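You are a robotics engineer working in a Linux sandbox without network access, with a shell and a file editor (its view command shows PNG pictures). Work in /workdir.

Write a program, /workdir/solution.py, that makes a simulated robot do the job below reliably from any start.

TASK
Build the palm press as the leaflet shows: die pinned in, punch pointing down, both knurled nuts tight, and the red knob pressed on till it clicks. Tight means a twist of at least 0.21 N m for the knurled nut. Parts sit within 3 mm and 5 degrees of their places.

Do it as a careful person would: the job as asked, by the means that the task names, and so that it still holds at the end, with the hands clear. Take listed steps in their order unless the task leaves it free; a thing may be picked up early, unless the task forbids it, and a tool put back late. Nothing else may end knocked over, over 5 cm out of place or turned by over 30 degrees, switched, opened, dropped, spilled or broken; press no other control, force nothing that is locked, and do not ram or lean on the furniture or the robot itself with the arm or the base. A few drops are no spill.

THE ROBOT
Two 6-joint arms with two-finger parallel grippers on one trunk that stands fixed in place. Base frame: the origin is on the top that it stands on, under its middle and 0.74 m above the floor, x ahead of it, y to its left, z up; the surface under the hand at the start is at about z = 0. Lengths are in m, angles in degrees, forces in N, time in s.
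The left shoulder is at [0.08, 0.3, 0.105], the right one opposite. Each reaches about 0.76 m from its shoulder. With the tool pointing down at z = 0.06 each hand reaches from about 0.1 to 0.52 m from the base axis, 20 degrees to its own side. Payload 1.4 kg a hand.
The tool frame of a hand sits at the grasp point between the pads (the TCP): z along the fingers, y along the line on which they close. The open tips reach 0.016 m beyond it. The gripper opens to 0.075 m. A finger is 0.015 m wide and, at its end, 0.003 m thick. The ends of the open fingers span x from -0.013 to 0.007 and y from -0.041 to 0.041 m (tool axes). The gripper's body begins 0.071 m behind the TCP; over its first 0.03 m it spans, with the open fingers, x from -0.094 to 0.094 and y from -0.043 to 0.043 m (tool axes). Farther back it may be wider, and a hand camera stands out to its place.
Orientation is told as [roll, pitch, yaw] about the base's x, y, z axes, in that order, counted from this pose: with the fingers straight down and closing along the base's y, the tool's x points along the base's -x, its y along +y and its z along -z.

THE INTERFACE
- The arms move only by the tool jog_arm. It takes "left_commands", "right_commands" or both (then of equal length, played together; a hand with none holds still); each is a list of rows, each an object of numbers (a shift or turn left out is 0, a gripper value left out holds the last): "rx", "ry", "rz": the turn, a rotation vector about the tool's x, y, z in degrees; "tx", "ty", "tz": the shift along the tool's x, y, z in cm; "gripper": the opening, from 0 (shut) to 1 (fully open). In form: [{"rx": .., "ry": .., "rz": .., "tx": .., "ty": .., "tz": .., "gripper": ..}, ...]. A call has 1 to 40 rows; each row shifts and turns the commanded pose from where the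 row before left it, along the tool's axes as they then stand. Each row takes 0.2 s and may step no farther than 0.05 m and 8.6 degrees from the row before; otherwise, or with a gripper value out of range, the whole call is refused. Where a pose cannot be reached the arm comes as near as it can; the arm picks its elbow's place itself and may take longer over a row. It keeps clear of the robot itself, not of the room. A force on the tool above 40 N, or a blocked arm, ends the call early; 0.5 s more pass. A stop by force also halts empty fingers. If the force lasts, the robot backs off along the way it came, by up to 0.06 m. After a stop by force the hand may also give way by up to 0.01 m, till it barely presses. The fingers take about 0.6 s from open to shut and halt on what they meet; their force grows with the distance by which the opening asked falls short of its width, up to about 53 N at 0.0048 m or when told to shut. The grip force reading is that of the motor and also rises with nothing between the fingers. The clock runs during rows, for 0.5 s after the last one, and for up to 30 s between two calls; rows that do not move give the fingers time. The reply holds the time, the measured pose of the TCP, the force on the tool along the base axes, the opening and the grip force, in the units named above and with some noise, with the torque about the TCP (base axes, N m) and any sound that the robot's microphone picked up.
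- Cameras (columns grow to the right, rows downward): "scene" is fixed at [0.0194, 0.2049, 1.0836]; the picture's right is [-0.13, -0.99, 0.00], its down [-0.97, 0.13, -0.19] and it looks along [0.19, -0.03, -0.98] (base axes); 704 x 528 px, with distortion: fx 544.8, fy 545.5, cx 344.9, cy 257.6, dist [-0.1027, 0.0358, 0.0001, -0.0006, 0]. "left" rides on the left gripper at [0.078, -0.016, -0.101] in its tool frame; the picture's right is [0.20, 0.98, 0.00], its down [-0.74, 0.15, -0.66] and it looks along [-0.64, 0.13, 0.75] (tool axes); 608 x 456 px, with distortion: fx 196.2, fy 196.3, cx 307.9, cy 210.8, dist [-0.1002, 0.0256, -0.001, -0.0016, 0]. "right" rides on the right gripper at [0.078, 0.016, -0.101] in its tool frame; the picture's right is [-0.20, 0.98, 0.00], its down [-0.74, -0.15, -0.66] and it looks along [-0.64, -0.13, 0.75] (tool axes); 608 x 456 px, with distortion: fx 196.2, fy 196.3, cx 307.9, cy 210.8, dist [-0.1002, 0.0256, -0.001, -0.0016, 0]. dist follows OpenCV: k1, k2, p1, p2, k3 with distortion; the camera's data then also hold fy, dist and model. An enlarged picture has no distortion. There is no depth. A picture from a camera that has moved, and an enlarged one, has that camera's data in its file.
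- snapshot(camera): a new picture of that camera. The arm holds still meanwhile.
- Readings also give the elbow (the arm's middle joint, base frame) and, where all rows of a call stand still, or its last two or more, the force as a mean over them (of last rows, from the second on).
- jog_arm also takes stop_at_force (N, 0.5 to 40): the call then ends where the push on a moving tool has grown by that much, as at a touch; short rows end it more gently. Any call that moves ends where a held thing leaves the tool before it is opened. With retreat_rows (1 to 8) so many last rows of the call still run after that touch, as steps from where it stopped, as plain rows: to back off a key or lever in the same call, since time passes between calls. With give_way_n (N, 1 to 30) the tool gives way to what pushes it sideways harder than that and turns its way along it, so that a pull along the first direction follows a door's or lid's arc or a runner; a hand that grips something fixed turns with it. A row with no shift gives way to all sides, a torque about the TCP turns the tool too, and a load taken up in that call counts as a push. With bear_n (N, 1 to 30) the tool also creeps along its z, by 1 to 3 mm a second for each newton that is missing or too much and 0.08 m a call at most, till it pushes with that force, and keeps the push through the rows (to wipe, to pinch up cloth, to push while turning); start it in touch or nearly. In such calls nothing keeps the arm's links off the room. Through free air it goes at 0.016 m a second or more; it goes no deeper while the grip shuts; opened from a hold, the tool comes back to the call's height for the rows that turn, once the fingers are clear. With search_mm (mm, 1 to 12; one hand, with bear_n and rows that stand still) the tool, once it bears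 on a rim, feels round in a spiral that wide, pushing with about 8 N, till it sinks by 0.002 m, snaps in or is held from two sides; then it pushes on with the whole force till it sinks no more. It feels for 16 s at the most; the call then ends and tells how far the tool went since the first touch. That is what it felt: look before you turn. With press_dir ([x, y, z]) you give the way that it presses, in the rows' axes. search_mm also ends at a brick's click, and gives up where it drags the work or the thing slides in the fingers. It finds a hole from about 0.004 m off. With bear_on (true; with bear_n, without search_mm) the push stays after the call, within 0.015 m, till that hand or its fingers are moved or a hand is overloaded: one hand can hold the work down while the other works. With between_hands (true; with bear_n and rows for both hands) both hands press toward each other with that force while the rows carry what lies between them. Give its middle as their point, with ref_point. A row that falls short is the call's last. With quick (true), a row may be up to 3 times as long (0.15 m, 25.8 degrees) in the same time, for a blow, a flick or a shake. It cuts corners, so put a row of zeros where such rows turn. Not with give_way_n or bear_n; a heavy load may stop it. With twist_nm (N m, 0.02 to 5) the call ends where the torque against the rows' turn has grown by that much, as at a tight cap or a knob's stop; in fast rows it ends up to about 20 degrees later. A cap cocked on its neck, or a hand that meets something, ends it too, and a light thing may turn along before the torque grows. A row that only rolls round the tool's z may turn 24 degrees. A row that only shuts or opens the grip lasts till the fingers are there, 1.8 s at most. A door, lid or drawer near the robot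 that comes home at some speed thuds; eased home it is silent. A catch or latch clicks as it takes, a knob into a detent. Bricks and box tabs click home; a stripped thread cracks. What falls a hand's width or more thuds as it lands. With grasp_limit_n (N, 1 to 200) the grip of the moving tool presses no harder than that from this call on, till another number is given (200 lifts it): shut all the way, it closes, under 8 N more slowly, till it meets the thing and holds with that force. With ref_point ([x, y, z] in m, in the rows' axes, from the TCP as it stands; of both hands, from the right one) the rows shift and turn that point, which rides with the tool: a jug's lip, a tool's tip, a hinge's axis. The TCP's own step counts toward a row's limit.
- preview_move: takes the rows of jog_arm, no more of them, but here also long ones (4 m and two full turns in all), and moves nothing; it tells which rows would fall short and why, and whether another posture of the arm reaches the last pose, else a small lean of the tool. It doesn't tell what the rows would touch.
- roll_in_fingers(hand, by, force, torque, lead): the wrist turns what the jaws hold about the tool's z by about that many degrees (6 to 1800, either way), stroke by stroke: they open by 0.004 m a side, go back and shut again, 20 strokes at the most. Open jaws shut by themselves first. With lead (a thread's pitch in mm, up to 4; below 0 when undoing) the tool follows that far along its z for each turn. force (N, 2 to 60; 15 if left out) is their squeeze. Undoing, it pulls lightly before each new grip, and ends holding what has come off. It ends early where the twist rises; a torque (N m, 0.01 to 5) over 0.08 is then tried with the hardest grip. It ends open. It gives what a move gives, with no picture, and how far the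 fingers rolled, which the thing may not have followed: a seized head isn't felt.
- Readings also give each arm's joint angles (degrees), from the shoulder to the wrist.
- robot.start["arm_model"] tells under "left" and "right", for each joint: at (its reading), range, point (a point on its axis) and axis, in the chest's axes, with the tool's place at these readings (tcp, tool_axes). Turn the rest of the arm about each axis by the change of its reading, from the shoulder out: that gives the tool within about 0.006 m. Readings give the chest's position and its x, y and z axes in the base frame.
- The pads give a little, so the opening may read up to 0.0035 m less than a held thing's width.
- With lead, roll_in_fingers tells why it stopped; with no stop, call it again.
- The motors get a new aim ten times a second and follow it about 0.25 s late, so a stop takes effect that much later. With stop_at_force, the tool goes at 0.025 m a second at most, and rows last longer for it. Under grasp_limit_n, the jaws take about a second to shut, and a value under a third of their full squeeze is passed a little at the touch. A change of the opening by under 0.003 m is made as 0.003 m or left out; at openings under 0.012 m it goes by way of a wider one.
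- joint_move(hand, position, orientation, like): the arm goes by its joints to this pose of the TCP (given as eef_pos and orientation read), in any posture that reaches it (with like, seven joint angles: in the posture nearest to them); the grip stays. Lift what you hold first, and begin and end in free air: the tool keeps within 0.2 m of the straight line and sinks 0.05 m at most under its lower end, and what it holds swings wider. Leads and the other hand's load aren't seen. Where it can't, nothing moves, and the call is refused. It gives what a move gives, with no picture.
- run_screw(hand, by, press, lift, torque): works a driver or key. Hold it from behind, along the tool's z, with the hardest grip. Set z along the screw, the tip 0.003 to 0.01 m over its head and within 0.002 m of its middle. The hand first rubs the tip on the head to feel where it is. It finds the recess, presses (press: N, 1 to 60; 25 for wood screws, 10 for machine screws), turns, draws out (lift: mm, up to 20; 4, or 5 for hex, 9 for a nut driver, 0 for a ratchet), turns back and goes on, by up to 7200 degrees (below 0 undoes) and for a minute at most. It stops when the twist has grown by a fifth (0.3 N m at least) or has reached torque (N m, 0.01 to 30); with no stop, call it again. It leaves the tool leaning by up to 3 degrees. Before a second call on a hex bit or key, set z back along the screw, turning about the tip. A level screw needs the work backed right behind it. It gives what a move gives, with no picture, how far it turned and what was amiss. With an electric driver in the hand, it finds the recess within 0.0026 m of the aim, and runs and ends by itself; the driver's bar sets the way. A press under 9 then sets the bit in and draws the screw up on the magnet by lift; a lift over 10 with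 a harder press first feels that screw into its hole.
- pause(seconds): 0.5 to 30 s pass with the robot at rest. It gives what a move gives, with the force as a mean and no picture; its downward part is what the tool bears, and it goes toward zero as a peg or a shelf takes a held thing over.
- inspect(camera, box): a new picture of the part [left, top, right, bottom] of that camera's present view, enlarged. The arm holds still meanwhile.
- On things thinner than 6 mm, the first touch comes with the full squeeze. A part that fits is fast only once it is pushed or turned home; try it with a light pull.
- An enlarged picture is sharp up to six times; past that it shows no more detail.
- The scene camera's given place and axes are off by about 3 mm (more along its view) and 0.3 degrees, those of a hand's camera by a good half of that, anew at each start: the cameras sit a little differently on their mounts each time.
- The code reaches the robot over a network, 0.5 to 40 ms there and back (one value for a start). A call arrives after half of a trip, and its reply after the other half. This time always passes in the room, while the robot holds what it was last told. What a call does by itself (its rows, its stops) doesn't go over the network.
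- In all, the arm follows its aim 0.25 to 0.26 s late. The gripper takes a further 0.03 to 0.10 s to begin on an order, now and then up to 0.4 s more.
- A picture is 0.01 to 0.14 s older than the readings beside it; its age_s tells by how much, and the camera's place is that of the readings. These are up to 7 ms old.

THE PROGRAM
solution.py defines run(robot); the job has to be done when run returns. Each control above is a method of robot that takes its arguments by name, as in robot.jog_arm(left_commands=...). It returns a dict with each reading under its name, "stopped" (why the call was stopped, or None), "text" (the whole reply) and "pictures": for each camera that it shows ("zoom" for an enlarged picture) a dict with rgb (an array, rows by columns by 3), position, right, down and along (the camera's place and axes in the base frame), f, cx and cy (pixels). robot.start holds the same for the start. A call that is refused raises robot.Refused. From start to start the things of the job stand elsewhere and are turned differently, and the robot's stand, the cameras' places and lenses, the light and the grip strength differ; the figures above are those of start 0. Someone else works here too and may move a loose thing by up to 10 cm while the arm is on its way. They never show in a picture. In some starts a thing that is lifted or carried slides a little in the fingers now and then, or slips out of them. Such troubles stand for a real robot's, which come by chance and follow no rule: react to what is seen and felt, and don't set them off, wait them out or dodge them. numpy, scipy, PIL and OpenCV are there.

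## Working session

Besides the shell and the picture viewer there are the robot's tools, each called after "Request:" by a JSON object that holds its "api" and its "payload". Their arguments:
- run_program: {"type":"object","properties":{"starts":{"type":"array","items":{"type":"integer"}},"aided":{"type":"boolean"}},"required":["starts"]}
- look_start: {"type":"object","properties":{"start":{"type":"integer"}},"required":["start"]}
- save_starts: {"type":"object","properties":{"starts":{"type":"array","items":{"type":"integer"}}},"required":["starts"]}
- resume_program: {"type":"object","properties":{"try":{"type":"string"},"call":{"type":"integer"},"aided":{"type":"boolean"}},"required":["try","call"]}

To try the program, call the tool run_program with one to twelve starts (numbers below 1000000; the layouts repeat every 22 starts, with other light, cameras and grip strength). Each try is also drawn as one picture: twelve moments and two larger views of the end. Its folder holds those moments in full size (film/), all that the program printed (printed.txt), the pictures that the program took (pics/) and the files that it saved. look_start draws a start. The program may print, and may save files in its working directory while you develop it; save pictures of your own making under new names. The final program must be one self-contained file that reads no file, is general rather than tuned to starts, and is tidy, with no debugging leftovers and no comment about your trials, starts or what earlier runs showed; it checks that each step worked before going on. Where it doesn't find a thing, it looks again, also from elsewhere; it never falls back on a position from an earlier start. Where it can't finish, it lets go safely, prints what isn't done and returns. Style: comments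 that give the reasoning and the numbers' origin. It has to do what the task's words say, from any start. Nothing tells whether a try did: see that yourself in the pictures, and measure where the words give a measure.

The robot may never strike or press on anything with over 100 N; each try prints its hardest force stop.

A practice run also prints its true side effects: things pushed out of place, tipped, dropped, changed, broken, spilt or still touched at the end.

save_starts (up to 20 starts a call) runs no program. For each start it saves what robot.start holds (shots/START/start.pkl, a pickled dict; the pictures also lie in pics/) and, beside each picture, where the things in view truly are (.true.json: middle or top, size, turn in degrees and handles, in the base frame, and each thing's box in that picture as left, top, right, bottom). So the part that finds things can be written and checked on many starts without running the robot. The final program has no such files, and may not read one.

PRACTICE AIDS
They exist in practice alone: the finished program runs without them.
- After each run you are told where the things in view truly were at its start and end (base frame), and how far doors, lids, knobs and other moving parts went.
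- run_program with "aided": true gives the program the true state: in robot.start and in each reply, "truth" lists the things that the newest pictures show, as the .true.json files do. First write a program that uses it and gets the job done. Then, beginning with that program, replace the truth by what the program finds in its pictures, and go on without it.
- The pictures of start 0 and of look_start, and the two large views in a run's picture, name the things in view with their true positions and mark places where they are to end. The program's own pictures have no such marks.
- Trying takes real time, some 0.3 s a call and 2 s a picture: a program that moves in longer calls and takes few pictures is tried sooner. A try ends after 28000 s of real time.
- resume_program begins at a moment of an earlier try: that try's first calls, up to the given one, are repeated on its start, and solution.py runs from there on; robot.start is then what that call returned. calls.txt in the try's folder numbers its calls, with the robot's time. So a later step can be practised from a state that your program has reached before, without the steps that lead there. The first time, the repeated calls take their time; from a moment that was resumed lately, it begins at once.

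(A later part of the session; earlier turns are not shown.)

Request:
{"api": "run_program", "payload": {"starts": [148,149,150,151,152,153,154,155,156,157,158,159], "aided": true}}

```text
start 148: the program ran to its end; ended at 1668 s after 1088 calls; force stops 0; side effects: none; picture: runs/041_start148/film.png
truly, at the start (base frame, m): brass die middle [0.175, 0.134, 0.01], turned 84.0 degrees; red die pin middle [0.189, -0.125, 0.018], turned -27.0 degrees; ram plate middle [0.415, 0.233, 0.019], turned 56.0 degrees; green crosshead middle [0.4, -0.456, 0.006], turned -91.0 degrees; push rod middle [0.284, -0.326, 0.049], turned -57.0 degrees; brass collar middle [0.239, 0.053, 0.01], turned 165.0 degrees; yellow press spring middle [0.446, -0.003, 0.02], turned 157.0 degrees; white spacer middle [0.213, -0.446, 0.014], turned -4.0 degrees; brass collar middle [0.348, 0.026, 0.01], turned 38.0 degrees; yellow press spring middle [0.269, 0.134, 0.02], turned 115.0 degrees; white spacer middle [0.033, -0.163, 0.014], turned -69.0 degrees; red palm knob middle [0.262, -0.519, 0.015], turned 49.0 degrees; knurled nut middle [0.188, 0.055, 0.009], turned 150.0 degrees; knurled nut middle [0.426, -0.189, 0.009], turned 158.0 degrees; pin block middle [0.269, -0.303, 0.011], turned -57.0 degrees; press base middle [0.285, -0.12, 0.074], turned -90.0 degrees
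truly, at the end (base frame, m): brass die middle [0.281, -0.12, 0.034], turned -90.0 degrees; red die pin middle [0.259, -0.12, 0.031], turned -26.0 degrees; ram plate middle [0.297, -0.12, 0.087], turned -90.0 degrees; green crosshead middle [0.297, -0.12, 0.134], turned 90.0 degrees; push rod middle [0.297, -0.121, 0.14], turned -16.0 degrees; brass collar middle [0.297, -0.178, 0.034], turned 167.0 degrees; white spacer middle [0.297, -0.062, 0.112], turned 102.0 degrees; yellow press spring middle [0.297, -0.178, 0.064], turned 58.0 degrees; white spacer middle [0.297, -0.178, 0.112], turned -114.0 degrees; red palm knob middle [0.297, -0.121, 0.186], turned 125.0 degrees; knurled nut middle [0.297, -0.062, 0.149], turned 126.0 degrees; knurled nut middle [0.297, -0.178, 0.149], turned 169.0 degrees; pin block middle [0.269, -0.303, 0.011], turned -57.0 degrees; press base middle [0.285, -0.12, 0.074], turned -90.0 degrees; blue cord spool middle [0.635, 0.34, 0.045], turned -90.0 degrees; wooden rest middle [0.405, 0.09, 0.012], turned -90.0 degrees
Trouble with the spring: the spring is held up 76 mm over its place.
Trouble with the spring: the spring is held up 97 mm over its place.
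The nut is tight: it bore 0.54 N m after 6.1 turns.
Trouble with the knurled nut: the knurled nut is not where it was seen.
The nut is tight: it bore 0.83 N m after 6.0 turns.
The press is built.
cpu 115 real 1497

start 149: the program ran to its end; ended at 1646 s after 1004 calls; force stops 0; side effects: none; picture: runs/041_start149/film.png
truly, at the start (base frame, m): brass die middle [0.109, -0.013, 0.01], turned 170.0 degrees; red die pin middle [0.235, -0.244, 0.018], turned 180.0 degrees; ram plate middle [0.353, 0.181, 0.022], turned -89.0 degrees; green crosshead middle [0.364, -0.048, 0.006], turned 120.0 degrees; push rod middle [0.235, -0.181, 0.049], turned -106.0 degrees; brass collar middle [0.087, 0.153, 0.01], turned 42.0 degrees; yellow press spring middle [0.28, 0.2, 0.02], turned -27.0 degrees; white spacer middle [0.277, -0.259, 0.014], turned 130.0 degrees; brass collar middle [0.059, 0.059, 0.01], turned -68.0 degrees; yellow press spring middle [0.133, 0.22, 0.02], turned -156.0 degrees; white spacer middle [0.256, -0.449, 0.014], turned 116.0 degrees; red palm knob middle [0.041, -0.081, 0.015], turned -173.0 degrees; knurled nut middle [0.244, -0.331, 0.009], turned 12.0 degrees; knurled nut middle [0.178, -0.356, 0.009], turned 145.0 degrees; wooden rest middle [0.355, 0.24, 0.012], turned -90.0 degrees; leaflet middle [0.551, 0.166, 0.133], turned -86.0 degrees
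truly, at the end (base frame, m): brass die middle [0.231, 0.03, 0.034], turned -90.0 degrees; red die pin middle [0.208, 0.03, 0.031], turned -91.0 degrees; ram plate middle [0.247, 0.03, 0.087], turned -90.0 degrees; green crosshead middle [0.247, 0.029, 0.134], turned 90.0 degrees; push rod middle [0.246, 0.029, 0.14], turned -91.0 degrees; brass collar middle [0.247, -0.029, 0.034], turned 11.0 degrees; yellow press spring middle [0.247, 0.088, 0.064], turned -48.0 degrees; white spacer middle [0.247, 0.088, 0.112], turned 131.0 degrees; brass collar middle [0.247, 0.088, 0.034], turned 24.0 degrees; yellow press spring middle [0.247, -0.028, 0.064], turned 113.0 degrees; white spacer middle [0.247, -0.028, 0.112], turned -156.0 degrees; red palm knob middle [0.246, 0.029, 0.186], turned 95.0 degrees; knurled nut middle [0.247, 0.088, 0.149], turned 119.0 degrees; knurled nut middle [0.247, -0.028, 0.149], turned -77.0 degrees; wooden rest middle [0.355, 0.241, 0.012], turned -90.0 degrees; pin block middle [0.241, -0.152, 0.011], turned -107.0 degrees
The nut is tight: it bore 0.57 N m after 6.4 turns.
The nut is tight: it bore 0.59 N m after 6.1 turns.
The press is built.
cpu 128 real 1461

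start 150: the program ran to its end; ended at 1531 s after 952 calls; force stops 0; side effects: none; picture: runs/041_start150/film.png
truly, at the start (base frame, m): brass die middle [0.383, 0.084, 0.01], turned -178.0 degrees; red die pin middle [0.154, -0.232, 0.018], turned 84.0 degrees; ram plate middle [0.461, -0.028, 0.019], turned 105.0 degrees; green crosshead middle [0.349, -0.196, 0.006], turned 86.0 degrees; push rod middle [0.141, -0.039, 0.049], turned -109.0 degrees; brass collar middle [0.148, 0.236, 0.01], turned 136.0 degrees; yellow press spring middle [0.375, 0.158, 0.02], turned -39.0 degrees; white spacer middle [0.208, -0.343, 0.014], turned -72.0 degrees; brass collar middle [0.308, 0.507, 0.01], turned 177.0 degrees; yellow press spring middle [0.43, 0.399, 0.02], turned -92.0 degrees; white spacer middle [0.113, -0.126, 0.014], turned 3.0 degrees; red palm knob middle [0.452, -0.208, 0.015], turned -131.0 degrees; knurled nut middle [0.39, -0.065, 0.009], turned 155.0 degrees; knurled nut middle [0.533, -0.221, 0.009], turned 175.0 degrees; wooden rest middle [0.405, 0.29, 0.012], turned -90.0 degrees; press base middle [0.285, 0.08, 0.074], turned -90.0 degrees
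truly, at the end (base frame, m): brass die middle [0.28, 0.08, 0.034], turned -90.0 degrees; red die pin middle [0.259, 0.08, 0.031], turned -81.0 degrees; ram plate middle [0.296, 0.08, 0.087], turned 90.0 degrees; green crosshead middle [0.296, 0.081, 0.134], turned 90.0 degrees; push rod middle [0.296, 0.081, 0.14], turned -75.0 degrees; brass collar middle [0.297, 0.022, 0.034], turned -43.0 degrees; yellow press spring middle [0.296, 0.022, 0.064], turned -114.0 degrees; white spacer middle [0.297, 0.022, 0.112], turned 50.0 degrees; brass collar middle [0.297, 0.138, 0.034], turned 103.0 degrees; yellow press spring middle [0.297, 0.138, 0.064], turned -139.0 degrees; white spacer middle [0.297, 0.138, 0.112], turned 64.0 degrees; red palm knob middle [0.296, 0.081, 0.186], turned -85.0 degrees; knurled nut middle [0.297, 0.138, 0.149], turned 158.0 degrees; knurled nut middle [0.297, 0.022, 0.149], turned 66.0 degrees; wooden rest middle [0.405, 0.29, 0.012], turned -90.0 degrees; press base middle [0.285, 0.08, 0.074], turned -90.0 degrees
The nut is tight: it bore 0.52 N m after 6.3 turns.
The nut is tight: it bore 0.49 N m after 6.6 turns.
The press is built.
cpu 119 real 1396

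start 151: the program ran to its end; ended at 1569 s after 996 calls; force stops 0; side effects: none; picture: runs/041_start151/film.png
truly, at the start (base frame, m): brass die middle [0.319, 0.109, 0.01], turned -134.0 degrees; red die pin middle [0.139, -0.264, 0.018], turned -48.0 degrees; ram plate middle [0.194, 0.235, 0.019], turned 92.0 degrees; green crosshead middle [0.378, -0.157, 0.006], turned -94.0 degrees; push rod middle [0.331, -0.351, 0.049], turned -87.0 degrees; brass collar middle [0.227, 0.023, 0.01], turned -99.0 degrees; yellow press spring middle [0.511, 0.15, 0.02], turned -157.0 degrees; white spacer middle [0.402, -0.519, 0.014], turned -176.0 degrees; brass collar middle [0.146, -0.032, 0.01], turned -103.0 degrees; yellow press spring middle [0.194, -0.028, 0.02], turned 42.0 degrees; white spacer middle [0.403, -0.455, 0.014], turned 15.0 degrees; knurled nut middle [0.386, -0.041, 0.009], turned 157.0 degrees; knurled nut middle [0.15, -0.116, 0.009], turned 120.0 degrees; pin block middle [0.33, -0.324, 0.011], turned -87.0 degrees; wooden rest middle [0.405, 0.09, 0.012], turned -90.0 degrees; press base middle [0.285, -0.12, 0.074], turned -90.0 degrees
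truly, at the end (base frame, m): brass die middle [0.282, -0.12, 0.034], turned -90.0 degrees; red die pin middle [0.259, -0.12, 0.031], turned -77.0 degrees; ram plate middle [0.297, -0.12, 0.087], turned 90.0 degrees; green crosshead middle [0.298, -0.12, 0.134], turned -90.0 degrees; push rod middle [0.297, -0.12, 0.14], turned -45.0 degrees; brass collar middle [0.298, -0.062, 0.034], turned -112.0 degrees; yellow press spring middle [0.297, -0.178, 0.064], turned 153.0 degrees; white spacer middle [0.298, -0.178, 0.112], turned -119.0 degrees; brass collar middle [0.298, -0.178, 0.034], turned -116.0 degrees; yellow press spring middle [0.297, -0.062, 0.064], turned 96.0 degrees; white spacer middle [0.298, -0.062, 0.112], turned 89.0 degrees; red palm knob middle [0.297, -0.12, 0.186], turned -180.0 degrees; knurled nut middle [0.297, -0.178, 0.149], turned -158.0 degrees; knurled nut middle [0.297, -0.062, 0.149], turned 85.0 degrees; pin block middle [0.329, -0.324, 0.011], turned -88.0 degrees; press base middle [0.285, -0.12, 0.074], turned -90.0 degrees
Trouble with the die: the die is not where it was seen.
The nut is tight: it bore 0.59 N m after 6.2 turns.
The nut is tight: it bore 0.60 N m after 6.0 turns.
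The press is built.
cpu 120 real 1373

start 152: the program ran to its end; ended at 1482 s after 914 calls; force stops 0; side effects: none; picture: runs/041_start152/film.png
truly, at the start (base frame, m): brass die middle [0.254, 0.25, 0.01], turned 106.0 degrees; red die pin middle [0.329, 0.015, 0.018], turned 4.0 degrees; ram plate middle [0.401, 0.286, 0.019], turned -81.0 degrees; green crosshead middle [0.448, -0.289, 0.006], turned -168.0 degrees; push rod middle [0.201, -0.167, 0.049], turned -69.0 degrees; brass collar middle [0.355, 0.4, 0.01], turned -174.0 degrees; yellow press spring middle [0.344, 0.124, 0.02], turned 35.0 degrees; white spacer middle [0.408, 0.085, 0.014], turned -51.0 degrees; brass collar middle [0.219, 0.326, 0.01], turned -125.0 degrees; yellow press spring middle [0.073, 0.088, 0.02], turned 129.0 degrees; white spacer middle [0.233, -0.236, 0.014], turned 36.0 degrees; red palm knob middle [0.319, -0.417, 0.015], turned -145.0 degrees; knurled nut middle [0.425, -0.125, 0.009], turned -176.0 degrees; knurled nut middle [0.315, -0.136, 0.009], turned 145.0 degrees; wooden rest middle [0.355, 0.24, 0.012], turned -90.0 degrees; yellow webbing roll middle [0.575, -0.42, 0.013], turned -90.0 degrees
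truly, at the end (base frame, m): brass die middle [0.232, 0.03, 0.034], turned -90.0 degrees; ram plate middle [0.247, 0.03, 0.087], turned 90.0 degrees; green crosshead middle [0.247, 0.03, 0.134], turned -90.0 degrees; push rod middle [0.247, 0.03, 0.14], turned -55.0 degrees; brass collar middle [0.247, 0.088, 0.034], turned 122.0 degrees; yellow press spring middle [0.248, 0.088, 0.064], turned 6.0 degrees; white spacer middle [0.247, 0.088, 0.112], turned -66.0 degrees; brass collar middle [0.247, -0.028, 0.034], turned 130.0 degrees; red palm knob middle [0.247, 0.03, 0.186], turned -55.0 degrees; knurled nut middle [0.247, 0.088, 0.149], turned 116.0 degrees; wooden rest middle [0.355, 0.24, 0.012], turned -90.0 degrees; blue cord spool middle [0.585, 0.49, 0.045], turned -90.0 degrees; pin block middle [0.19, -0.141, 0.011], turned -70.0 degrees; yellow webbing roll middle [0.575, -0.42, 0.013], turned -90.0 degrees
The nut is tight: it bore 0.48 N m after 6.2 turns.
The nut is tight: it bore 0.52 N m after 6.4 turns.
The press is built.
cpu 101 real 1310

start 153: the program ran to its end; ended at 1575 s after 991 calls; force stops 0; side effects: none; picture: runs/041_start153/film.png
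truly, at the start (base frame, m): brass die middle [0.402, 0.184, 0.01], turned 23.0 degrees; red die pin middle [0.137, 0.17, 0.018], turned 54.0 degrees; ram plate middle [0.268, 0.27, 0.019], turned 51.0 degrees; green crosshead middle [0.195, -0.387, 0.006], turned 159.0 degrees; push rod middle [0.125, -0.069, 0.049], turned -72.0 degrees; brass collar middle [0.336, 0.372, 0.01], turned -17.0 degrees; white spacer middle [0.433, -0.243, 0.014], turned -169.0 degrees; brass collar middle [0.401, 0.115, 0.01], turned 87.0 degrees; yellow press spring middle [0.457, 0.398, 0.02], turned 130.0 degrees; white spacer middle [0.214, -0.064, 0.014], turned 147.0 degrees; red palm knob middle [0.394, -0.019, 0.015], turned -161.0 degrees; knurled nut middle [0.425, -0.086, 0.009], turned 105.0 degrees; knurled nut middle [0.214, -0.121, 0.009], turned -154.0 degrees; wooden rest middle [0.405, 0.29, 0.012], turned -90.0 degrees; press base middle [0.285, 0.08, 0.074], turned -90.0 degrees; yellow webbing roll middle [0.625, -0.37, 0.013], turned -90.0 degrees
truly, at the end (base frame, m): brass die middle [0.28, 0.08, 0.034], turned -90.0 degrees; red die pin middle [0.259, 0.08, 0.031], turned 23.0 degrees; ram plate middle [0.297, 0.081, 0.087], turned -90.0 degrees; green crosshead middle [0.298, 0.081, 0.134], turned 90.0 degrees; push rod middle [0.297, 0.081, 0.14], turned -30.0 degrees; brass collar middle [0.297, 0.138, 0.034], turned -78.0 degrees; yellow press spring middle [0.297, 0.022, 0.064], turned 86.0 degrees; white spacer middle [0.297, 0.022, 0.112], turned -88.0 degrees; brass collar middle [0.297, 0.022, 0.034], turned 72.0 degrees; yellow press spring middle [0.297, 0.138, 0.064], turned 66.0 degrees; white spacer middle [0.297, 0.138, 0.112],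 turned 169.0 degrees; red palm knob middle [0.297, 0.081, 0.186], turned -130.0 degrees; knurled nut middle [0.297, 0.022, 0.149], turned 114.0 degrees; knurled nut middle [0.297, 0.138, 0.149], turned -103.0 degrees; wooden rest middle [0.405, 0.29, 0.012], turned -90.0 degrees; press base middle [0.285, 0.08, 0.074], turned -90.0 degrees
Trouble with the collar: the press is not where it was seen.
The nut is tight: it bore 0.56 N m after 6.0 turns.
The nut is tight: it bore 0.49 N m after 6.2 turns.
The press is built.
cpu 124 real 1453

start 154: the program ran to its end; ended at 1502 s after 910 calls; force stops 0; side effects: none; picture: runs/041_start154/film.png
truly, at the start (base frame, m): brass die middle [0.212, 0.49, 0.01], turned 134.0 degrees; red die pin middle [0.373, -0.069, 0.018], turned -87.0 degrees; ram plate middle [0.198, 0.298, 0.019], turned 155.0 degrees; green crosshead middle [0.432, 0.061, 0.006], turned -96.0 degrees; push rod middle [0.246, -0.13, 0.049], turned -77.0 degrees; brass collar middle [0.164, 0.068, 0.01], turned 163.0 degrees; yellow press spring middle [0.494, 0.399, 0.02], turned -162.0 degrees; white spacer middle [0.402, -0.275, 0.014], turned -38.0 degrees; brass collar middle [0.374, 0.182, 0.01], turned -120.0 degrees; yellow press spring middle [0.261, 0.212, 0.02], turned -46.0 degrees; white spacer middle [0.377, 0.061, 0.014], turned 76.0 degrees; red palm knob middle [0.383, -0.146, 0.015], turned 59.0 degrees; knurled nut middle [0.141, 0.139, 0.009], turned 172.0 degrees; knurled nut middle [0.149, -0.073, 0.009], turned 158.0 degrees; wooden rest middle [0.405, 0.29, 0.012], turned -90.0 degrees; press base middle [0.285, 0.08, 0.074], turned -90.0 degrees
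truly, at the end (base frame, m): brass die middle [0.28, 0.08, 0.034], turned -90.0 degrees; red die pin middle [0.259, 0.08, 0.031], turned -99.0 degrees; ram plate middle [0.297, 0.08, 0.087], turned 90.0 degrees; green crosshead middle [0.297, 0.079, 0.134], turned -90.0 degrees; push rod middle [0.297, 0.08, 0.14], turned -61.0 degrees; brass collar middle [0.297, 0.138, 0.034], turned -164.0 degrees; yellow press spring middle [0.297, 0.139, 0.064], turned 164.0 degrees; white spacer middle [0.297, 0.138, 0.112], turned 23.0 degrees; brass collar middle [0.297, 0.022, 0.034], turned -148.0 degrees; yellow press spring middle [0.297, 0.022, 0.064], turned -168.0 degrees; white spacer middle [0.297, 0.022, 0.112], turned 154.0 degrees; red palm knob middle [0.297, 0.08, 0.186], turned 62.0 degrees; knurled nut middle [0.297, 0.022, 0.149], turned -155.0 degrees; knurled nut middle [0.297, 0.138, 0.149], turned -175.0 degrees; wooden rest middle [0.405, 0.29, 0.012], turned -90.0 degrees; press base middle [0.285, 0.08, 0.074], turned -90.0 degrees
The nut is tight: it bore 0.49 N m after 6.1 turns.
The nut is tight: it bore 0.53 N m after 5.8 turns.
The press is built.
cpu 101 real 1390

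start 155: the program ran to its end; ended at 1670 s after 1050 calls; force stops 0; side effects: none; picture: runs/041_start155/film.png
truly, at the start (base frame, m): brass die middle [0.254, 0.39, 0.01], turned 166.0 degrees; red die pin middle [0.322, 0.125, 0.018], turned 93.0 degrees; ram plate middle [0.423, -0.001, 0.019], turned 70.0 degrees; green crosshead middle [0.431, -0.305, 0.006], turned -79.0 degrees; push rod middle [0.187, -0.215, 0.049], turned -122.0 degrees; brass collar middle [0.231, 0.152, 0.01], turned -81.0 degrees; yellow press spring middle [0.453, 0.305, 0.02], turned 35.0 degrees; white spacer middle [0.431, -0.113, 0.014], turned 137.0 degrees; brass collar middle [0.105, 0.191, 0.01], turned 94.0 degrees; yellow press spring middle [0.27, 0.114, 0.02], turned -10.0 degrees; white spacer middle [0.372, -0.109, 0.014], turned -5.0 degrees; red palm knob middle [0.244, -0.332, 0.015], turned 70.0 degrees; knurled nut middle [0.383, -0.196, 0.009], turned -177.0 degrees; knurled nut middle [0.303, -0.441, 0.009], turned 168.0 degrees; wooden rest middle [0.405, 0.19, 0.012], turned -90.0 degrees; pin block middle [0.201, -0.192, 0.011], turned -122.0 degrees
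truly, at the end (base frame, m): brass die middle [0.281, -0.02, 0.034], turned -91.0 degrees; red die pin middle [0.259, -0.02, 0.031], turned 106.0 degrees; ram plate middle [0.297, -0.02, 0.087], turned 90.0 degrees; green crosshead middle [0.297, -0.02, 0.134], turned 90.0 degrees; push rod middle [0.297, -0.021, 0.14], turned -61.0 degrees; white spacer middle [0.297, 0.038, 0.112], turned 167.0 degrees; brass collar middle [0.296, -0.078, 0.034], turned 153.0 degrees; yellow press spring middle [0.296, -0.078, 0.064], turned -27.0 degrees; red palm knob middle [0.297, -0.021, 0.186], turned 174.0 degrees; knurled nut middle [0.297, -0.078, 0.149], turned -143.0 degrees; knurled nut middle [0.297, 0.038, 0.149], turned -117.0 degrees; pin block middle [0.201, -0.193, 0.011], turned -122.0 degrees; wooden rest middle [0.405, 0.19, 0.012], turned -90.0 degrees; blue cord spool middle [0.635, 0.44, 0.045], turned -90.0 degrees; yellow webbing roll middle [0.625, -0.47, 0.013], turned -90.0 degrees
The nut is tight: it bore 0.50 N m after 6.0 turns.
The nut is tight: it bore 0.76 N m after 6.3 turns.
The press is built.
cpu 137 real 1518

start 156: the program ran to its end; ended at 1426 s after 917 calls; force stops 0; side effects: none; picture: runs/041_start156/film.png
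truly, at the start (base frame, m): brass die middle [0.149, 0.084, 0.01], turned 170.0 degrees; red die pin middle [0.152, -0.068, 0.018], turned -15.0 degrees; ram plate middle [0.167, 0.428, 0.019], turned -147.0 degrees; green crosshead middle [0.402, 0.054, 0.006], turned 104.0 degrees; push rod middle [0.216, -0.143, 0.049], turned -87.0 degrees; brass collar middle [0.358, 0.212, 0.01], turned 140.0 degrees; yellow press spring middle [0.255, 0.342, 0.02], turned -165.0 degrees; white spacer middle [0.331, -0.065, 0.014], turned 56.0 degrees; brass collar middle [0.463, 0.101, 0.01], turned -10.0 degrees; yellow press spring middle [0.46, 0.194, 0.02], turned 32.0 degrees; white spacer middle [0.275, -0.17, 0.014], turned -146.0 degrees; red palm knob middle [0.229, -0.262, 0.015], turned 92.0 degrees; knurled nut middle [0.283, 0.259, 0.009], turned 8.0 degrees; knurled nut middle [0.306, -0.352, 0.009], turned 0.0 degrees; wooden rest middle [0.405, 0.29, 0.012], turned -90.0 degrees; press base middle [0.285, 0.08, 0.074], turned -90.0 degrees
truly, at the end (base frame, m): brass die middle [0.28, 0.08, 0.034], turned -90.0 degrees; red die pin middle [0.259, 0.08, 0.031], turned 2.0 degrees; ram plate middle [0.297, 0.081, 0.087], turned 90.0 degrees; green crosshead middle [0.297, 0.079, 0.134], turned 90.0 degrees; push rod middle [0.297, 0.08, 0.14], turned -61.0 degrees; brass collar middle [0.297, 0.022, 0.034], turned 111.0 degrees; yellow press spring middle [0.297, 0.022, 0.064], turned 107.0 degrees; brass collar middle [0.297, 0.138, 0.034], turned -23.0 degrees; red palm knob middle [0.297, 0.08, 0.186], turned 108.0 degrees; knurled nut middle [0.297, 0.138, 0.149], turned -29.0 degrees; knurled nut middle [0.297, 0.022, 0.149], turned 56.0 degrees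; wooden rest middle [0.405, 0.29, 0.012], turned -90.0 degrees; press base middle [0.285, 0.08, 0.074], turned -90.0 degrees; pin block middle [0.214, -0.115, 0.011], turned -88.0 degrees; blue cord spool middle [0.635, 0.54, 0.045], turned -90.0 degrees
The nut is tight: it bore 0.53 N m after 6.1 turns.
The nut is tight: it bore 0.60 N m after 6.1 turns.
The press is built.
cpu 96 real 1310

start 157: the program ran to its end; ended at 1459 s after 901 calls; force stops 0; side effects: none; picture: runs/041_start157/film.png
truly, at the start (base frame, m): brass die middle [0.109, 0.039, 0.01], turned -157.0 degrees; red die pin middle [0.227, -0.224, 0.018], turned 158.0 degrees; ram plate middle [0.547, 0.281, 0.019], turned 122.0 degrees; green crosshead middle [0.45, -0.231, 0.006], turned -81.0 degrees; push rod middle [0.287, -0.219, 0.049], turned -120.0 degrees; brass collar middle [0.252, 0.115, 0.01], turned -76.0 degrees; yellow press spring middle [0.237, 0.369, 0.02], turned -137.0 degrees; white spacer middle [0.159, -0.098, 0.014], turned 144.0 degrees; brass collar middle [0.176, 0.008, 0.01], turned -8.0 degrees; yellow press spring middle [0.322, 0.163, 0.02], turned 74.0 degrees; white spacer middle [0.337, -0.423, 0.014], turned 161.0 degrees; red palm knob middle [0.193, -0.297, 0.015], turned 175.0 degrees; knurled nut middle [0.476, 0.023, 0.009], turned -154.0 degrees; knurled nut middle [0.472, -0.033, 0.009], turned -35.0 degrees; wooden rest middle [0.405, 0.19, 0.012], turned -90.0 degrees; pin block middle [0.301, -0.196, 0.011], turned -120.0 degrees
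truly, at the end (base frame, m): brass die middle [0.28, -0.02, 0.034], turned -90.0 degrees; red die pin middle [0.259, -0.02, 0.031], turned -125.0 degrees; ram plate middle [0.297, -0.02, 0.087], turned 90.0 degrees; green crosshead middle [0.297, -0.02, 0.134], turned -90.0 degrees; push rod middle [0.297, -0.021, 0.14], turned -88.0 degrees; brass collar middle [0.297, -0.078, 0.034], turned -101.0 degrees; yellow press spring middle [0.298, -0.078, 0.064], turned 119.0 degrees; white spacer middle [0.297, 0.038, 0.112], turned -180.0 degrees; brass collar middle [0.297, 0.038, 0.034], turned 25.0 degrees; yellow press spring middle [0.297, 0.037, 0.064], turned 65.0 degrees; white spacer middle [0.297, -0.078, 0.112], turned -135.0 degrees; red palm knob middle [0.297, -0.021, 0.186], turned -63.0 degrees; knurled nut middle [0.297, 0.038, 0.149], turned -152.0 degrees; knurled nut middle [0.297, -0.078, 0.149], turned -11.0 degrees; pin block middle [0.299, -0.197, 0.011], turned -121.0 degrees; wooden rest middle [0.405, 0.19, 0.012], turned -90.0 degrees
The nut is tight: it bore 0.49 N m after 6.1 turns.
The nut is tight: it bore 0.42 N m after 6.4 turns.
The press is built.
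cpu 95 real 1301

start 158: the program ran to its end; ended at 1603 s after 1005 calls; force stops 0; side effects: none; picture: runs/041_start158/film.png
truly, at the start (base frame, m): brass die middle [0.164, 0.004, 0.01], turned -138.0 degrees; red die pin middle [0.392, -0.286, 0.018], turned 100.0 degrees; ram plate middle [0.206, 0.207, 0.019], turned 151.0 degrees; green crosshead middle [0.306, -0.575, 0.006], turned -171.0 degrees; push rod middle [0.315, -0.32, 0.049], turned -68.0 degrees; brass collar middle [0.521, 0.104, 0.01], turned 135.0 degrees; yellow press spring middle [0.317, 0.145, 0.02], turned 72.0 degrees; white spacer middle [0.381, -0.427, 0.014], turned -100.0 degrees; brass collar middle [0.507, 0.166, 0.01], turned -43.0 degrees; yellow press spring middle [0.127, 0.095, 0.02], turned -11.0 degrees; white spacer middle [0.354, -0.38, 0.014], turned 4.0 degrees; red palm knob middle [0.221, -0.301, 0.015], turned 93.0 degrees; knurled nut middle [0.39, -0.171, 0.009], turned 110.0 degrees; knurled nut middle [0.157, -0.287, 0.009], turned 147.0 degrees; pin block middle [0.305, -0.295, 0.011], turned -68.0 degrees; leaflet middle [0.572, -0.166, 0.133], turned -91.0 degrees
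truly, at the end (base frame, m): brass die middle [0.281, -0.12, 0.034], turned -90.0 degrees; red die pin middle [0.259, -0.12, 0.031], turned 144.0 degrees; ram plate middle [0.297, -0.12, 0.087], turned 90.0 degrees; green crosshead middle [0.297, -0.12, 0.134], turned -90.0 degrees; push rod middle [0.296, -0.121, 0.14], turned -14.0 degrees; brass collar middle [0.297, -0.178, 0.034], turned 120.0 degrees; yellow press spring middle [0.297, -0.062, 0.064], turned 57.0 degrees; white spacer middle [0.297, -0.062, 0.112], turned -27.0 degrees; brass collar middle [0.297, -0.062, 0.034], turned -90.0 degrees; yellow press spring middle [0.297, -0.178, 0.064], turned -68.0 degrees; white spacer middle [0.297, -0.178, 0.112], turned 49.0 degrees; red palm knob middle [0.296, -0.121, 0.186], turned -177.0 degrees; knurled nut middle [0.297, -0.062, 0.149], turned 113.0 degrees; knurled nut middle [0.297, -0.178, 0.149], turned 75.0 degrees; pin block middle [0.303, -0.295, 0.011], turned -69.0 degrees; press base middle [0.285, -0.12, 0.074], turned -90.0 degrees
Trouble with the collar: the collar is held up 83 mm over its place.
The nut is tight: it bore 0.58 N m after 6.1 turns.
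Trouble with the knurled nut: no grip brings the knurled nut to its place.
The nut is tight: it bore 0.67 N m after 6.1 turns.
The press is built.
cpu 113 real 1418

start 159: the program ran to its end; ended at 1483 s after 896 calls; force stops 0; side effects: none; picture: runs/041_start159/film.png
truly, at the start (base frame, m): brass die middle [0.122, 0.075, 0.01], turned -167.0 degrees; red die pin middle [0.126, -0.459, 0.018], turned -103.0 degrees; ram plate middle [0.364, 0.308, 0.019], turned -138.0 degrees; green crosshead middle [0.383, -0.202, 0.006], turned 35.0 degrees; push rod middle [0.228, -0.213, 0.049], turned -102.0 degrees; brass collar middle [0.094, -0.027, 0.01], turned -128.0 degrees; yellow press spring middle [0.196, 0.068, 0.02], turned -33.0 degrees; white spacer middle [0.391, 0.017, 0.014], turned 151.0 degrees; brass collar middle [0.138, 0.307, 0.01], turned -118.0 degrees; yellow press spring middle [0.239, 0.293, 0.02], turned -168.0 degrees; white spacer middle [0.055, -0.125, 0.014], turned -37.0 degrees; red palm knob middle [0.35, -0.405, 0.015], turned -78.0 degrees; knurled nut middle [0.265, 0.119, 0.009], turned 158.0 degrees; knurled nut middle [0.441, 0.036, 0.009], turned 58.0 degrees; wooden rest middle [0.405, 0.19, 0.012], turned -90.0 degrees; pin block middle [0.234, -0.186, 0.011], turned -102.0 degrees
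truly, at the end (base frame, m): brass die middle [0.281, -0.019, 0.034], turned -90.0 degrees; red die pin middle [0.259, -0.02, 0.031], turned 64.0 degrees; ram plate middle [0.297, -0.02, 0.087], turned 90.0 degrees; green crosshead middle [0.298, -0.02, 0.134], turned 90.0 degrees; push rod middle [0.297, -0.02, 0.14], turned -60.0 degrees; brass collar middle [0.297, 0.038, 0.034], turned 142.0 degrees; brass collar middle [0.297, -0.078, 0.034], turned -151.0 degrees; yellow press spring middle [0.298, 0.038, 0.064], turned 118.0 degrees; white spacer middle [0.297, 0.038, 0.112], turned 28.0 degrees; red palm knob middle [0.297, -0.02, 0.186], turned -17.0 degrees; knurled nut middle [0.297, -0.078, 0.149], turned -176.0 degrees; knurled nut middle [0.297, 0.038, 0.149], turned 19.0 degrees; pin block middle [0.233, -0.187, 0.011], turned -102.0 degrees; wooden rest middle [0.405, 0.19, 0.012], turned -90.0 degrees; blue cord spool middle [0.635, 0.44, 0.045], turned -90.0 degrees; yellow webbing roll middle [0.625, -0.47, 0.013], turned -90.0 degrees
Trouble with the collar: the press is not where it was seen.
The nut is tight: it bore 0.59 N m after 6.3 turns.
The nut is tight: it bore 0.54 N m after 6.3 turns.
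The press is built.
cpu 123 real 1329
```

```bash
cd /workdir/dev; ls; wc -l src/*.py; cat build.py; cat t_x.py; cat aid.py | head -150
```

```text
__pycache__
aid.py
base.py
build.py
cal1.pkl
cal1.py
cal2.pkl
cal2.py
cal3.py
cal4.py
cal5.py
cal6.py
cal7.py
cal8.py
cmp.py
dims.py
dims2.py
e1.py
e10.py
e11.py
e12.py
e13.py
e14.py
e15.py
e16.py
e17.py
e18.py
e19.py
e2.py
e20.py
e21.py
e3.py
e4.py
e5.py
e6.py
e7.py
e8.py
e9.py
fd.py
fd2.py
grip.py
kin.py
kin0.py
lay.py
lay2.py
leaf
lib.py
lib35.py
ly
meas.py
mkres.sh
mont.py
o_71.py
o_71b.py
o_a.py
o_ast.py
o_b.py
o_b2.py
o_b3.py
o_calls.py
o_coil.py
o_coil2.py
o_coil3.py
o_felt.py
o_held.py
o_held2.py
o_id.py
o_j.py
o_kept.py
o_l.py
o_l2.py
o_lead.py
o_leaf.py
o_leaf2.py
o_leaf3.py
o_live.py
o_look.py
o_ly.py
o_noway.py
o_nut.py
o_nut2.py
o_oor.py
o_pale.py
o_pale2.py
o_pale3.py
o_pin.py
o_plan.py
o_plan2.py
o_pv.py
o_pv2.py
o_pv3.py
o_pv4.py
o_r2.py
o_ram.py
o_ram2.py
o_ram3.py
o_ram4.py
o_relay.py
o_rod.py
o_slack.py
o_tr.py
o_txt.py
o_wall.py
plot.py
pv2.pkl
room.py
src
src_029
src_030
src_035
src_036
src_037
src_038
src_041
stiff.py
stiff2.py
stops.py
sub.py
t_cal.py
t_common.py
t_pv.py
t_res.py
t_seq.py
t_settle.py
t_views.py
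t_x.py
tl.sh
vis.py
vv.py
x0.pkl
   115 src/10_geometry.py
   161 src/20_shapes.py
   133 src/25_things.py
   155 src/30_pictures.py
   122 src/35_colours.py
   152 src/40_arm.py
   267 src/45_hand.py
   189 src/50_table.py
   281 src/55_finding.py
   113 src/60_survey.py
   662 src/70_handling.py
   114 src/80_fastening.py
   206 src/90_job.py
  2670 total
import glob,sys
src=''.join(open(f).read() for f in sorted(glob.glob('/workdir/dev/src/*.py')))
aid=open('/workdir/dev/aid.py').read()
open('/workdir/dev/lib.py','w').write(src+'\n\n'+aid)
if len(sys.argv)>1:
    extra='' if sys.argv[1]=='final' else '\n\n'+aid+'\n\n'+open(sys.argv[1]).read()
    open('/workdir/solution.py','w').write(src.rstrip('\n')+'\n'+extra)
_run=run
def run(robot):
    robot=NOTE['robot']=Rec(robot,limit=3200,calls=1800);NOTE['keep']=True;NOTE['log']=open('log.txt','w');t0=time.process_time()
    try: _run(robot)
    except (Exception,Watchdog) as e: print('CRASH',repr(e),traceback.format_exc()[-700:])
    print('cpu',round(time.process_time()-t0),'real',round(time.time()-robot.t0))
# ---- development helpers
import pickle,time,json,os,sys,traceback
np.set_printoptions(precision=2,suppress=True,linewidth=220)
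NAMES={'brass die':DIE,'red die pin':PIN,'brass collar':COLLAR,'yellow press spring':SPRING,'white spacer':SPACER,'ram plate':RAM,'green crosshead':CROSSHEAD,'knurled nut':NUT,'push rod':ROD,'red palm knob':KNOB,'pin block':BLOCK,'wooden rest':REST,'leaflet':LEAFLET,'press base':BASE}
def from_truth(t):
    k=NAMES.get(t['name'])
    if k is None:
        k=SPOOL if 'spool' in t['name'] else ROLL if 'roll' in t['name'] or 'webbing' in t['name'] else None
        if k is None: return None
    yaw=t['yaw']*DEG+(0 if k in(BLOCK,REST) else np.pi/2);c=np.array(t['centre'])
    if k is LEAFLET: return Thing(k,shift(c[0],c[1])@spin(yaw)@shift(-.029)@k.rests[0])
    return Thing(k,pose(rz(yaw),c-rz(yaw)@k.middle))
def true_things(reply): return [x for x in map(from_truth,reply['truth']) if x]
def drawn(pic,items,scale=1):
    im=cv2.resize(pic.rgb[...,::-1],None,fx=scale,fy=scale,interpolation=cv2.INTER_CUBIC)
    for solids,T in items:
        for u in outline(solids,T,pic,3)[1]: cv2.circle(im,tuple(np.round(((u+.5)*scale-.5)*16).astype(int)),8,(255,0,255),-1,cv2.LINE_AA,4)
    return im
def mm(d): return np.r_[d[:3]*1000,d[3:]/DEG]
class Watchdog(BaseException): pass
class Rec:
    """records all calls (without pixels: those are in pics/)"""
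    def __init__(s,robot,limit=900,calls=1500):
        import signal
        def ring(*a): raise Watchdog('WATCHDOG alarm')
        try: signal.signal(signal.SIGALRM,ring);signal.alarm(limit+60)
        except Exception as e: print('no alarm',e)
        s.t0=time.time();s.limit=limit;s.calls=calls
        s.robot=robot;s.start=robot.start;s.Refused=robot.Refused;s.f=open('rec.pkl','wb');s.n=0;s.dump('start',{},robot.start)
    def dump(s,name,kw,r):
        r=dict(r)
        if 'pictures' in r: r['pictures']={c:{k:v for k,v in p.items() if k!='rgb'} for c,p in r['pictures'].items()}
        pickle.dump((s.n,name,kw,r),s.f);s.f.flush()
    def __getattr__(s,name):
        def call(**kw):
            if time.time()-s.t0>s.limit or s.n>s.calls: raise Watchdog('WATCHDOG %d calls %d s'%(s.n,time.time()-s.t0))
            s.n+=1;r=getattr(s.robot,name)(**kw);s.dump(name,kw,r);return r
        return call
def load_rec(folder):
    f=open(folder+'/rec.pkl','rb');out=[]
    while True:
        try: out.append(pickle.load(f))
        except EOFError: break
    files=sorted((x for x in os.listdir(folder+'/pics') if x.endswith('.png') and not x.startswith('000_')),key=lambda x:int(x.split('_')[0]));k=int('zoom' in (out[0][3].get('pictures') or {}))
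    for n,name,kw,r in out:
        for c,p in (r.get('pictures') or {}).items():
            if n==0: p['file']=f'{folder}/pics/000_{c}.png'
            elif k<len(files): p['file']=f'{folder}/pics/{files[k]}';k+=1
    return out
def with_pixels(folder,e):
    r=dict(e[3])
    if r.get('pictures'): r['pictures']={c:dict(p,rgb=cv2.imread(p['file'])[...,::-1].copy()) for c,p in r['pictures'].items()}
    return r
class Replay:
    class Refused(Exception): pass
    class End(BaseException): pass
    def __init__(s,folder,until=None):
        s.folder=folder;s.log=load_rec(folder);s.start=with_pixels(folder,s.log[0]);s.n=0;s.until=until
    def __getattr__(s,name):
        def call(**kw):
            s.n+=1
            if s.n>=len(s.log) or s.n==s.until or s.log[s.n][1]!=name: raise Replay.End(s.n)
            return with_pixels(s.folder,s.log[s.n])
        return call

NOTE=dict(n=0,robot=None,save=True)
def note(what,picture=None,kind=None,T=None,**kw):
    def f(v):
        if isinstance(v,np.ndarray): return str(mm(v) if v.shape==(6,) else v*1000)
        if isinstance(v,(float,np.floating)): return '%.1fmm'%(v*1000) if abs(v)<.2 and v!=0 else '%.2f'%v
        return str(v)
    n=NOTE['robot'].n if NOTE['robot'] else 0
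    if picture is not None and NOTE['save']:
        NOTE['n']+=1;os.makedirs('n',exist_ok=True);im=drawn(picture,[(kind.solids,T)] if kind else [])
        cv2.imwrite('n/%03d_%s.jpg'%(NOTE['n'],what),im[::-1,::-1] if picture.rgb.shape[1]<700 else im);what+='#%d'%NOTE['n']
    print(n,what,kind.name if kind else '',*(k+'='+f(v) for k,v in kw.items()),flush=True,file=NOTE.get('log') or sys.stdout)

class _P(pickle.Pickler):
    def persistent_id(s,o):
        if o is NOTE['robot']: return 'robot'
        if isinstance(o,(Kind,list)) and any(v is o for v in (HAND_BODY,*LOOSE,BASE,LEAFLET,ARM_FOOT,ARM_LINK,WHOLE_HAND)) or (isinstance(o,type) and o.__name__ in globals() and globals()[o.__name__] is o and o.__module__==Thing.__module__):
            for k,v in globals().items():
                if v is o: return k
class _U(pickle.Unpickler):
    def persistent_load(s,k): return NOTE['robot'] if k=='robot' else globals()[k]
def save_state(*x):
    n=NOTE['robot'].n;os.makedirs('st',exist_ok=True)
    for a in x[0].arms+[x[0].scene]: a.lens.hiders=[];a.lens.smooth=None;a.lens.rgb=a.lens.rgb[:1]
    for a in x[0].arms: a.reply={k:v for k,v in a.reply.items() if k!='pictures'}
    _P(open('st/%d.pkl'%n,'wb')).dump(x);note('state',x=x[1:])
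def load_state(run,n):
    NOTE['robot'].n=n
    return _U(open('/workdir/runs/%s/st/%d.pkl'%(run,n),'rb')).load()

def keep_view(what,pic,kind,T):
    "saves a picture with its camera for fitting sizes later"
    os.makedirs('v',exist_ok=True);NOTE['v']=NOTE.get('v',0)+1
    d=dict(rgb=pic.rgb,right=pic.T[:3,0],down=pic.T[:3,1],along=pic.T[:3,2],position=pic.eye,f=pic.focal[0],fy=pic.focal[1],cx=pic.centre[0],cy=pic.centre[1])
    arm=NOTE['arm']
    pickle.dump(dict(what=what,pic=d,grey=pic.grey,kind=kind.name,T=T,tool=arm.pose,opening=arm.opening),open('v/%03d_%s_%s.pkl'%(NOTE['v'],what,kind.name.replace(' ','')),'wb'))
def load_views(pattern):
    import glob;out=[]
    for f in sorted(glob.glob(pattern)):
        v=pickle.load(open(f,'rb'));p=v['pic']=Picture(v['pic']);p.grey=v['grey'];v['file']=f
        p.hiders=[(HAND_BODY,v['tool'])]+[(pieces,v['tool']@shift(y=sign*(v['opening']/2-MM))) for sign,pieces in FINGERS.items()];out.append(v)
    return out

def keep_patch(pic,paint,patch):
    "saves a picture with pose and hiders for tuning the search offline"
    if not NOTE.get('keep'): return
    os.makedirs('v',exist_ok=True);NOTE['v']=NOTE.get('v',0)+1
    import copy;p=copy.copy(pic);p.smooth=None
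    if paint is not None and pic.dist.any(): p=None
    _P(open('v/%03d.pkl'%NOTE['v'],'wb')).dump((p,paint,patch))
def keep_held(pic,arm,T):
    if not NOTE.get('keep'): return
    os.makedirs('h',exist_ok=True);import copy;p=copy.copy(pic);p.smooth=None;p.rgb=None
    _P(open('h/%d.pkl'%NOTE['robot'].n,'wb')).dump((p,arm.held.kind,arm.held.T,T,arm.pose))
def keep_lying(pic,kind,T):
    if not NOTE.get('keep'): return
    os.makedirs('l',exist_ok=True);import copy;p=copy.copy(pic);p.smooth=None
    _P(open('l/%d_%s.pkl'%(NOTE['robot'].n,kind.name.replace(' ','')),'wb')).dump((p,kind,T,[],{}))
def load_patch(f):
    p,paint,patch=_U(open(f,'rb')).load()
    if p is not None: p.smooth=cv2.GaussianBlur(p.rgb.astype(np.float32),(0,0),1.0)
    return p,paint,patch
def layout(k):
    "true things of a layout from the saved starts"
    import glob;out={}
    for f in glob.glob('/workdir/shots/%d/pics/*.true.json'%(k%22)):
        for t in json.load(open(f))['things']: out[t['name'],*np.round(t['centre'],2)]=t
    return list(out.values())
def compare(things,truth):
    left=list(things);bad=[];errs=[]
    for t in truth:
        x=from_truth(t);c=np.array(t['centre'])
        m=min((y for y in left if y.kind is x.kind),key=lambda y:norm(y.middle-c),default=None)
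        if m is None or norm(m.middle-c)>(.05 if x.kind is LEAFLET else .02): bad.append('MISS %s %s'%(t['name'],c))
        else: left.remove(m);errs.append('%s %.0f/%.2f'%(x.kind.name[:6],norm(m.middle-c)*1000,m.score))
    print(*errs,sep=', ');print(*bad,*('EXTRA %s %s %.2f'%(y.kind.name,y.middle,y.score) for y in left),sep='; ')
```

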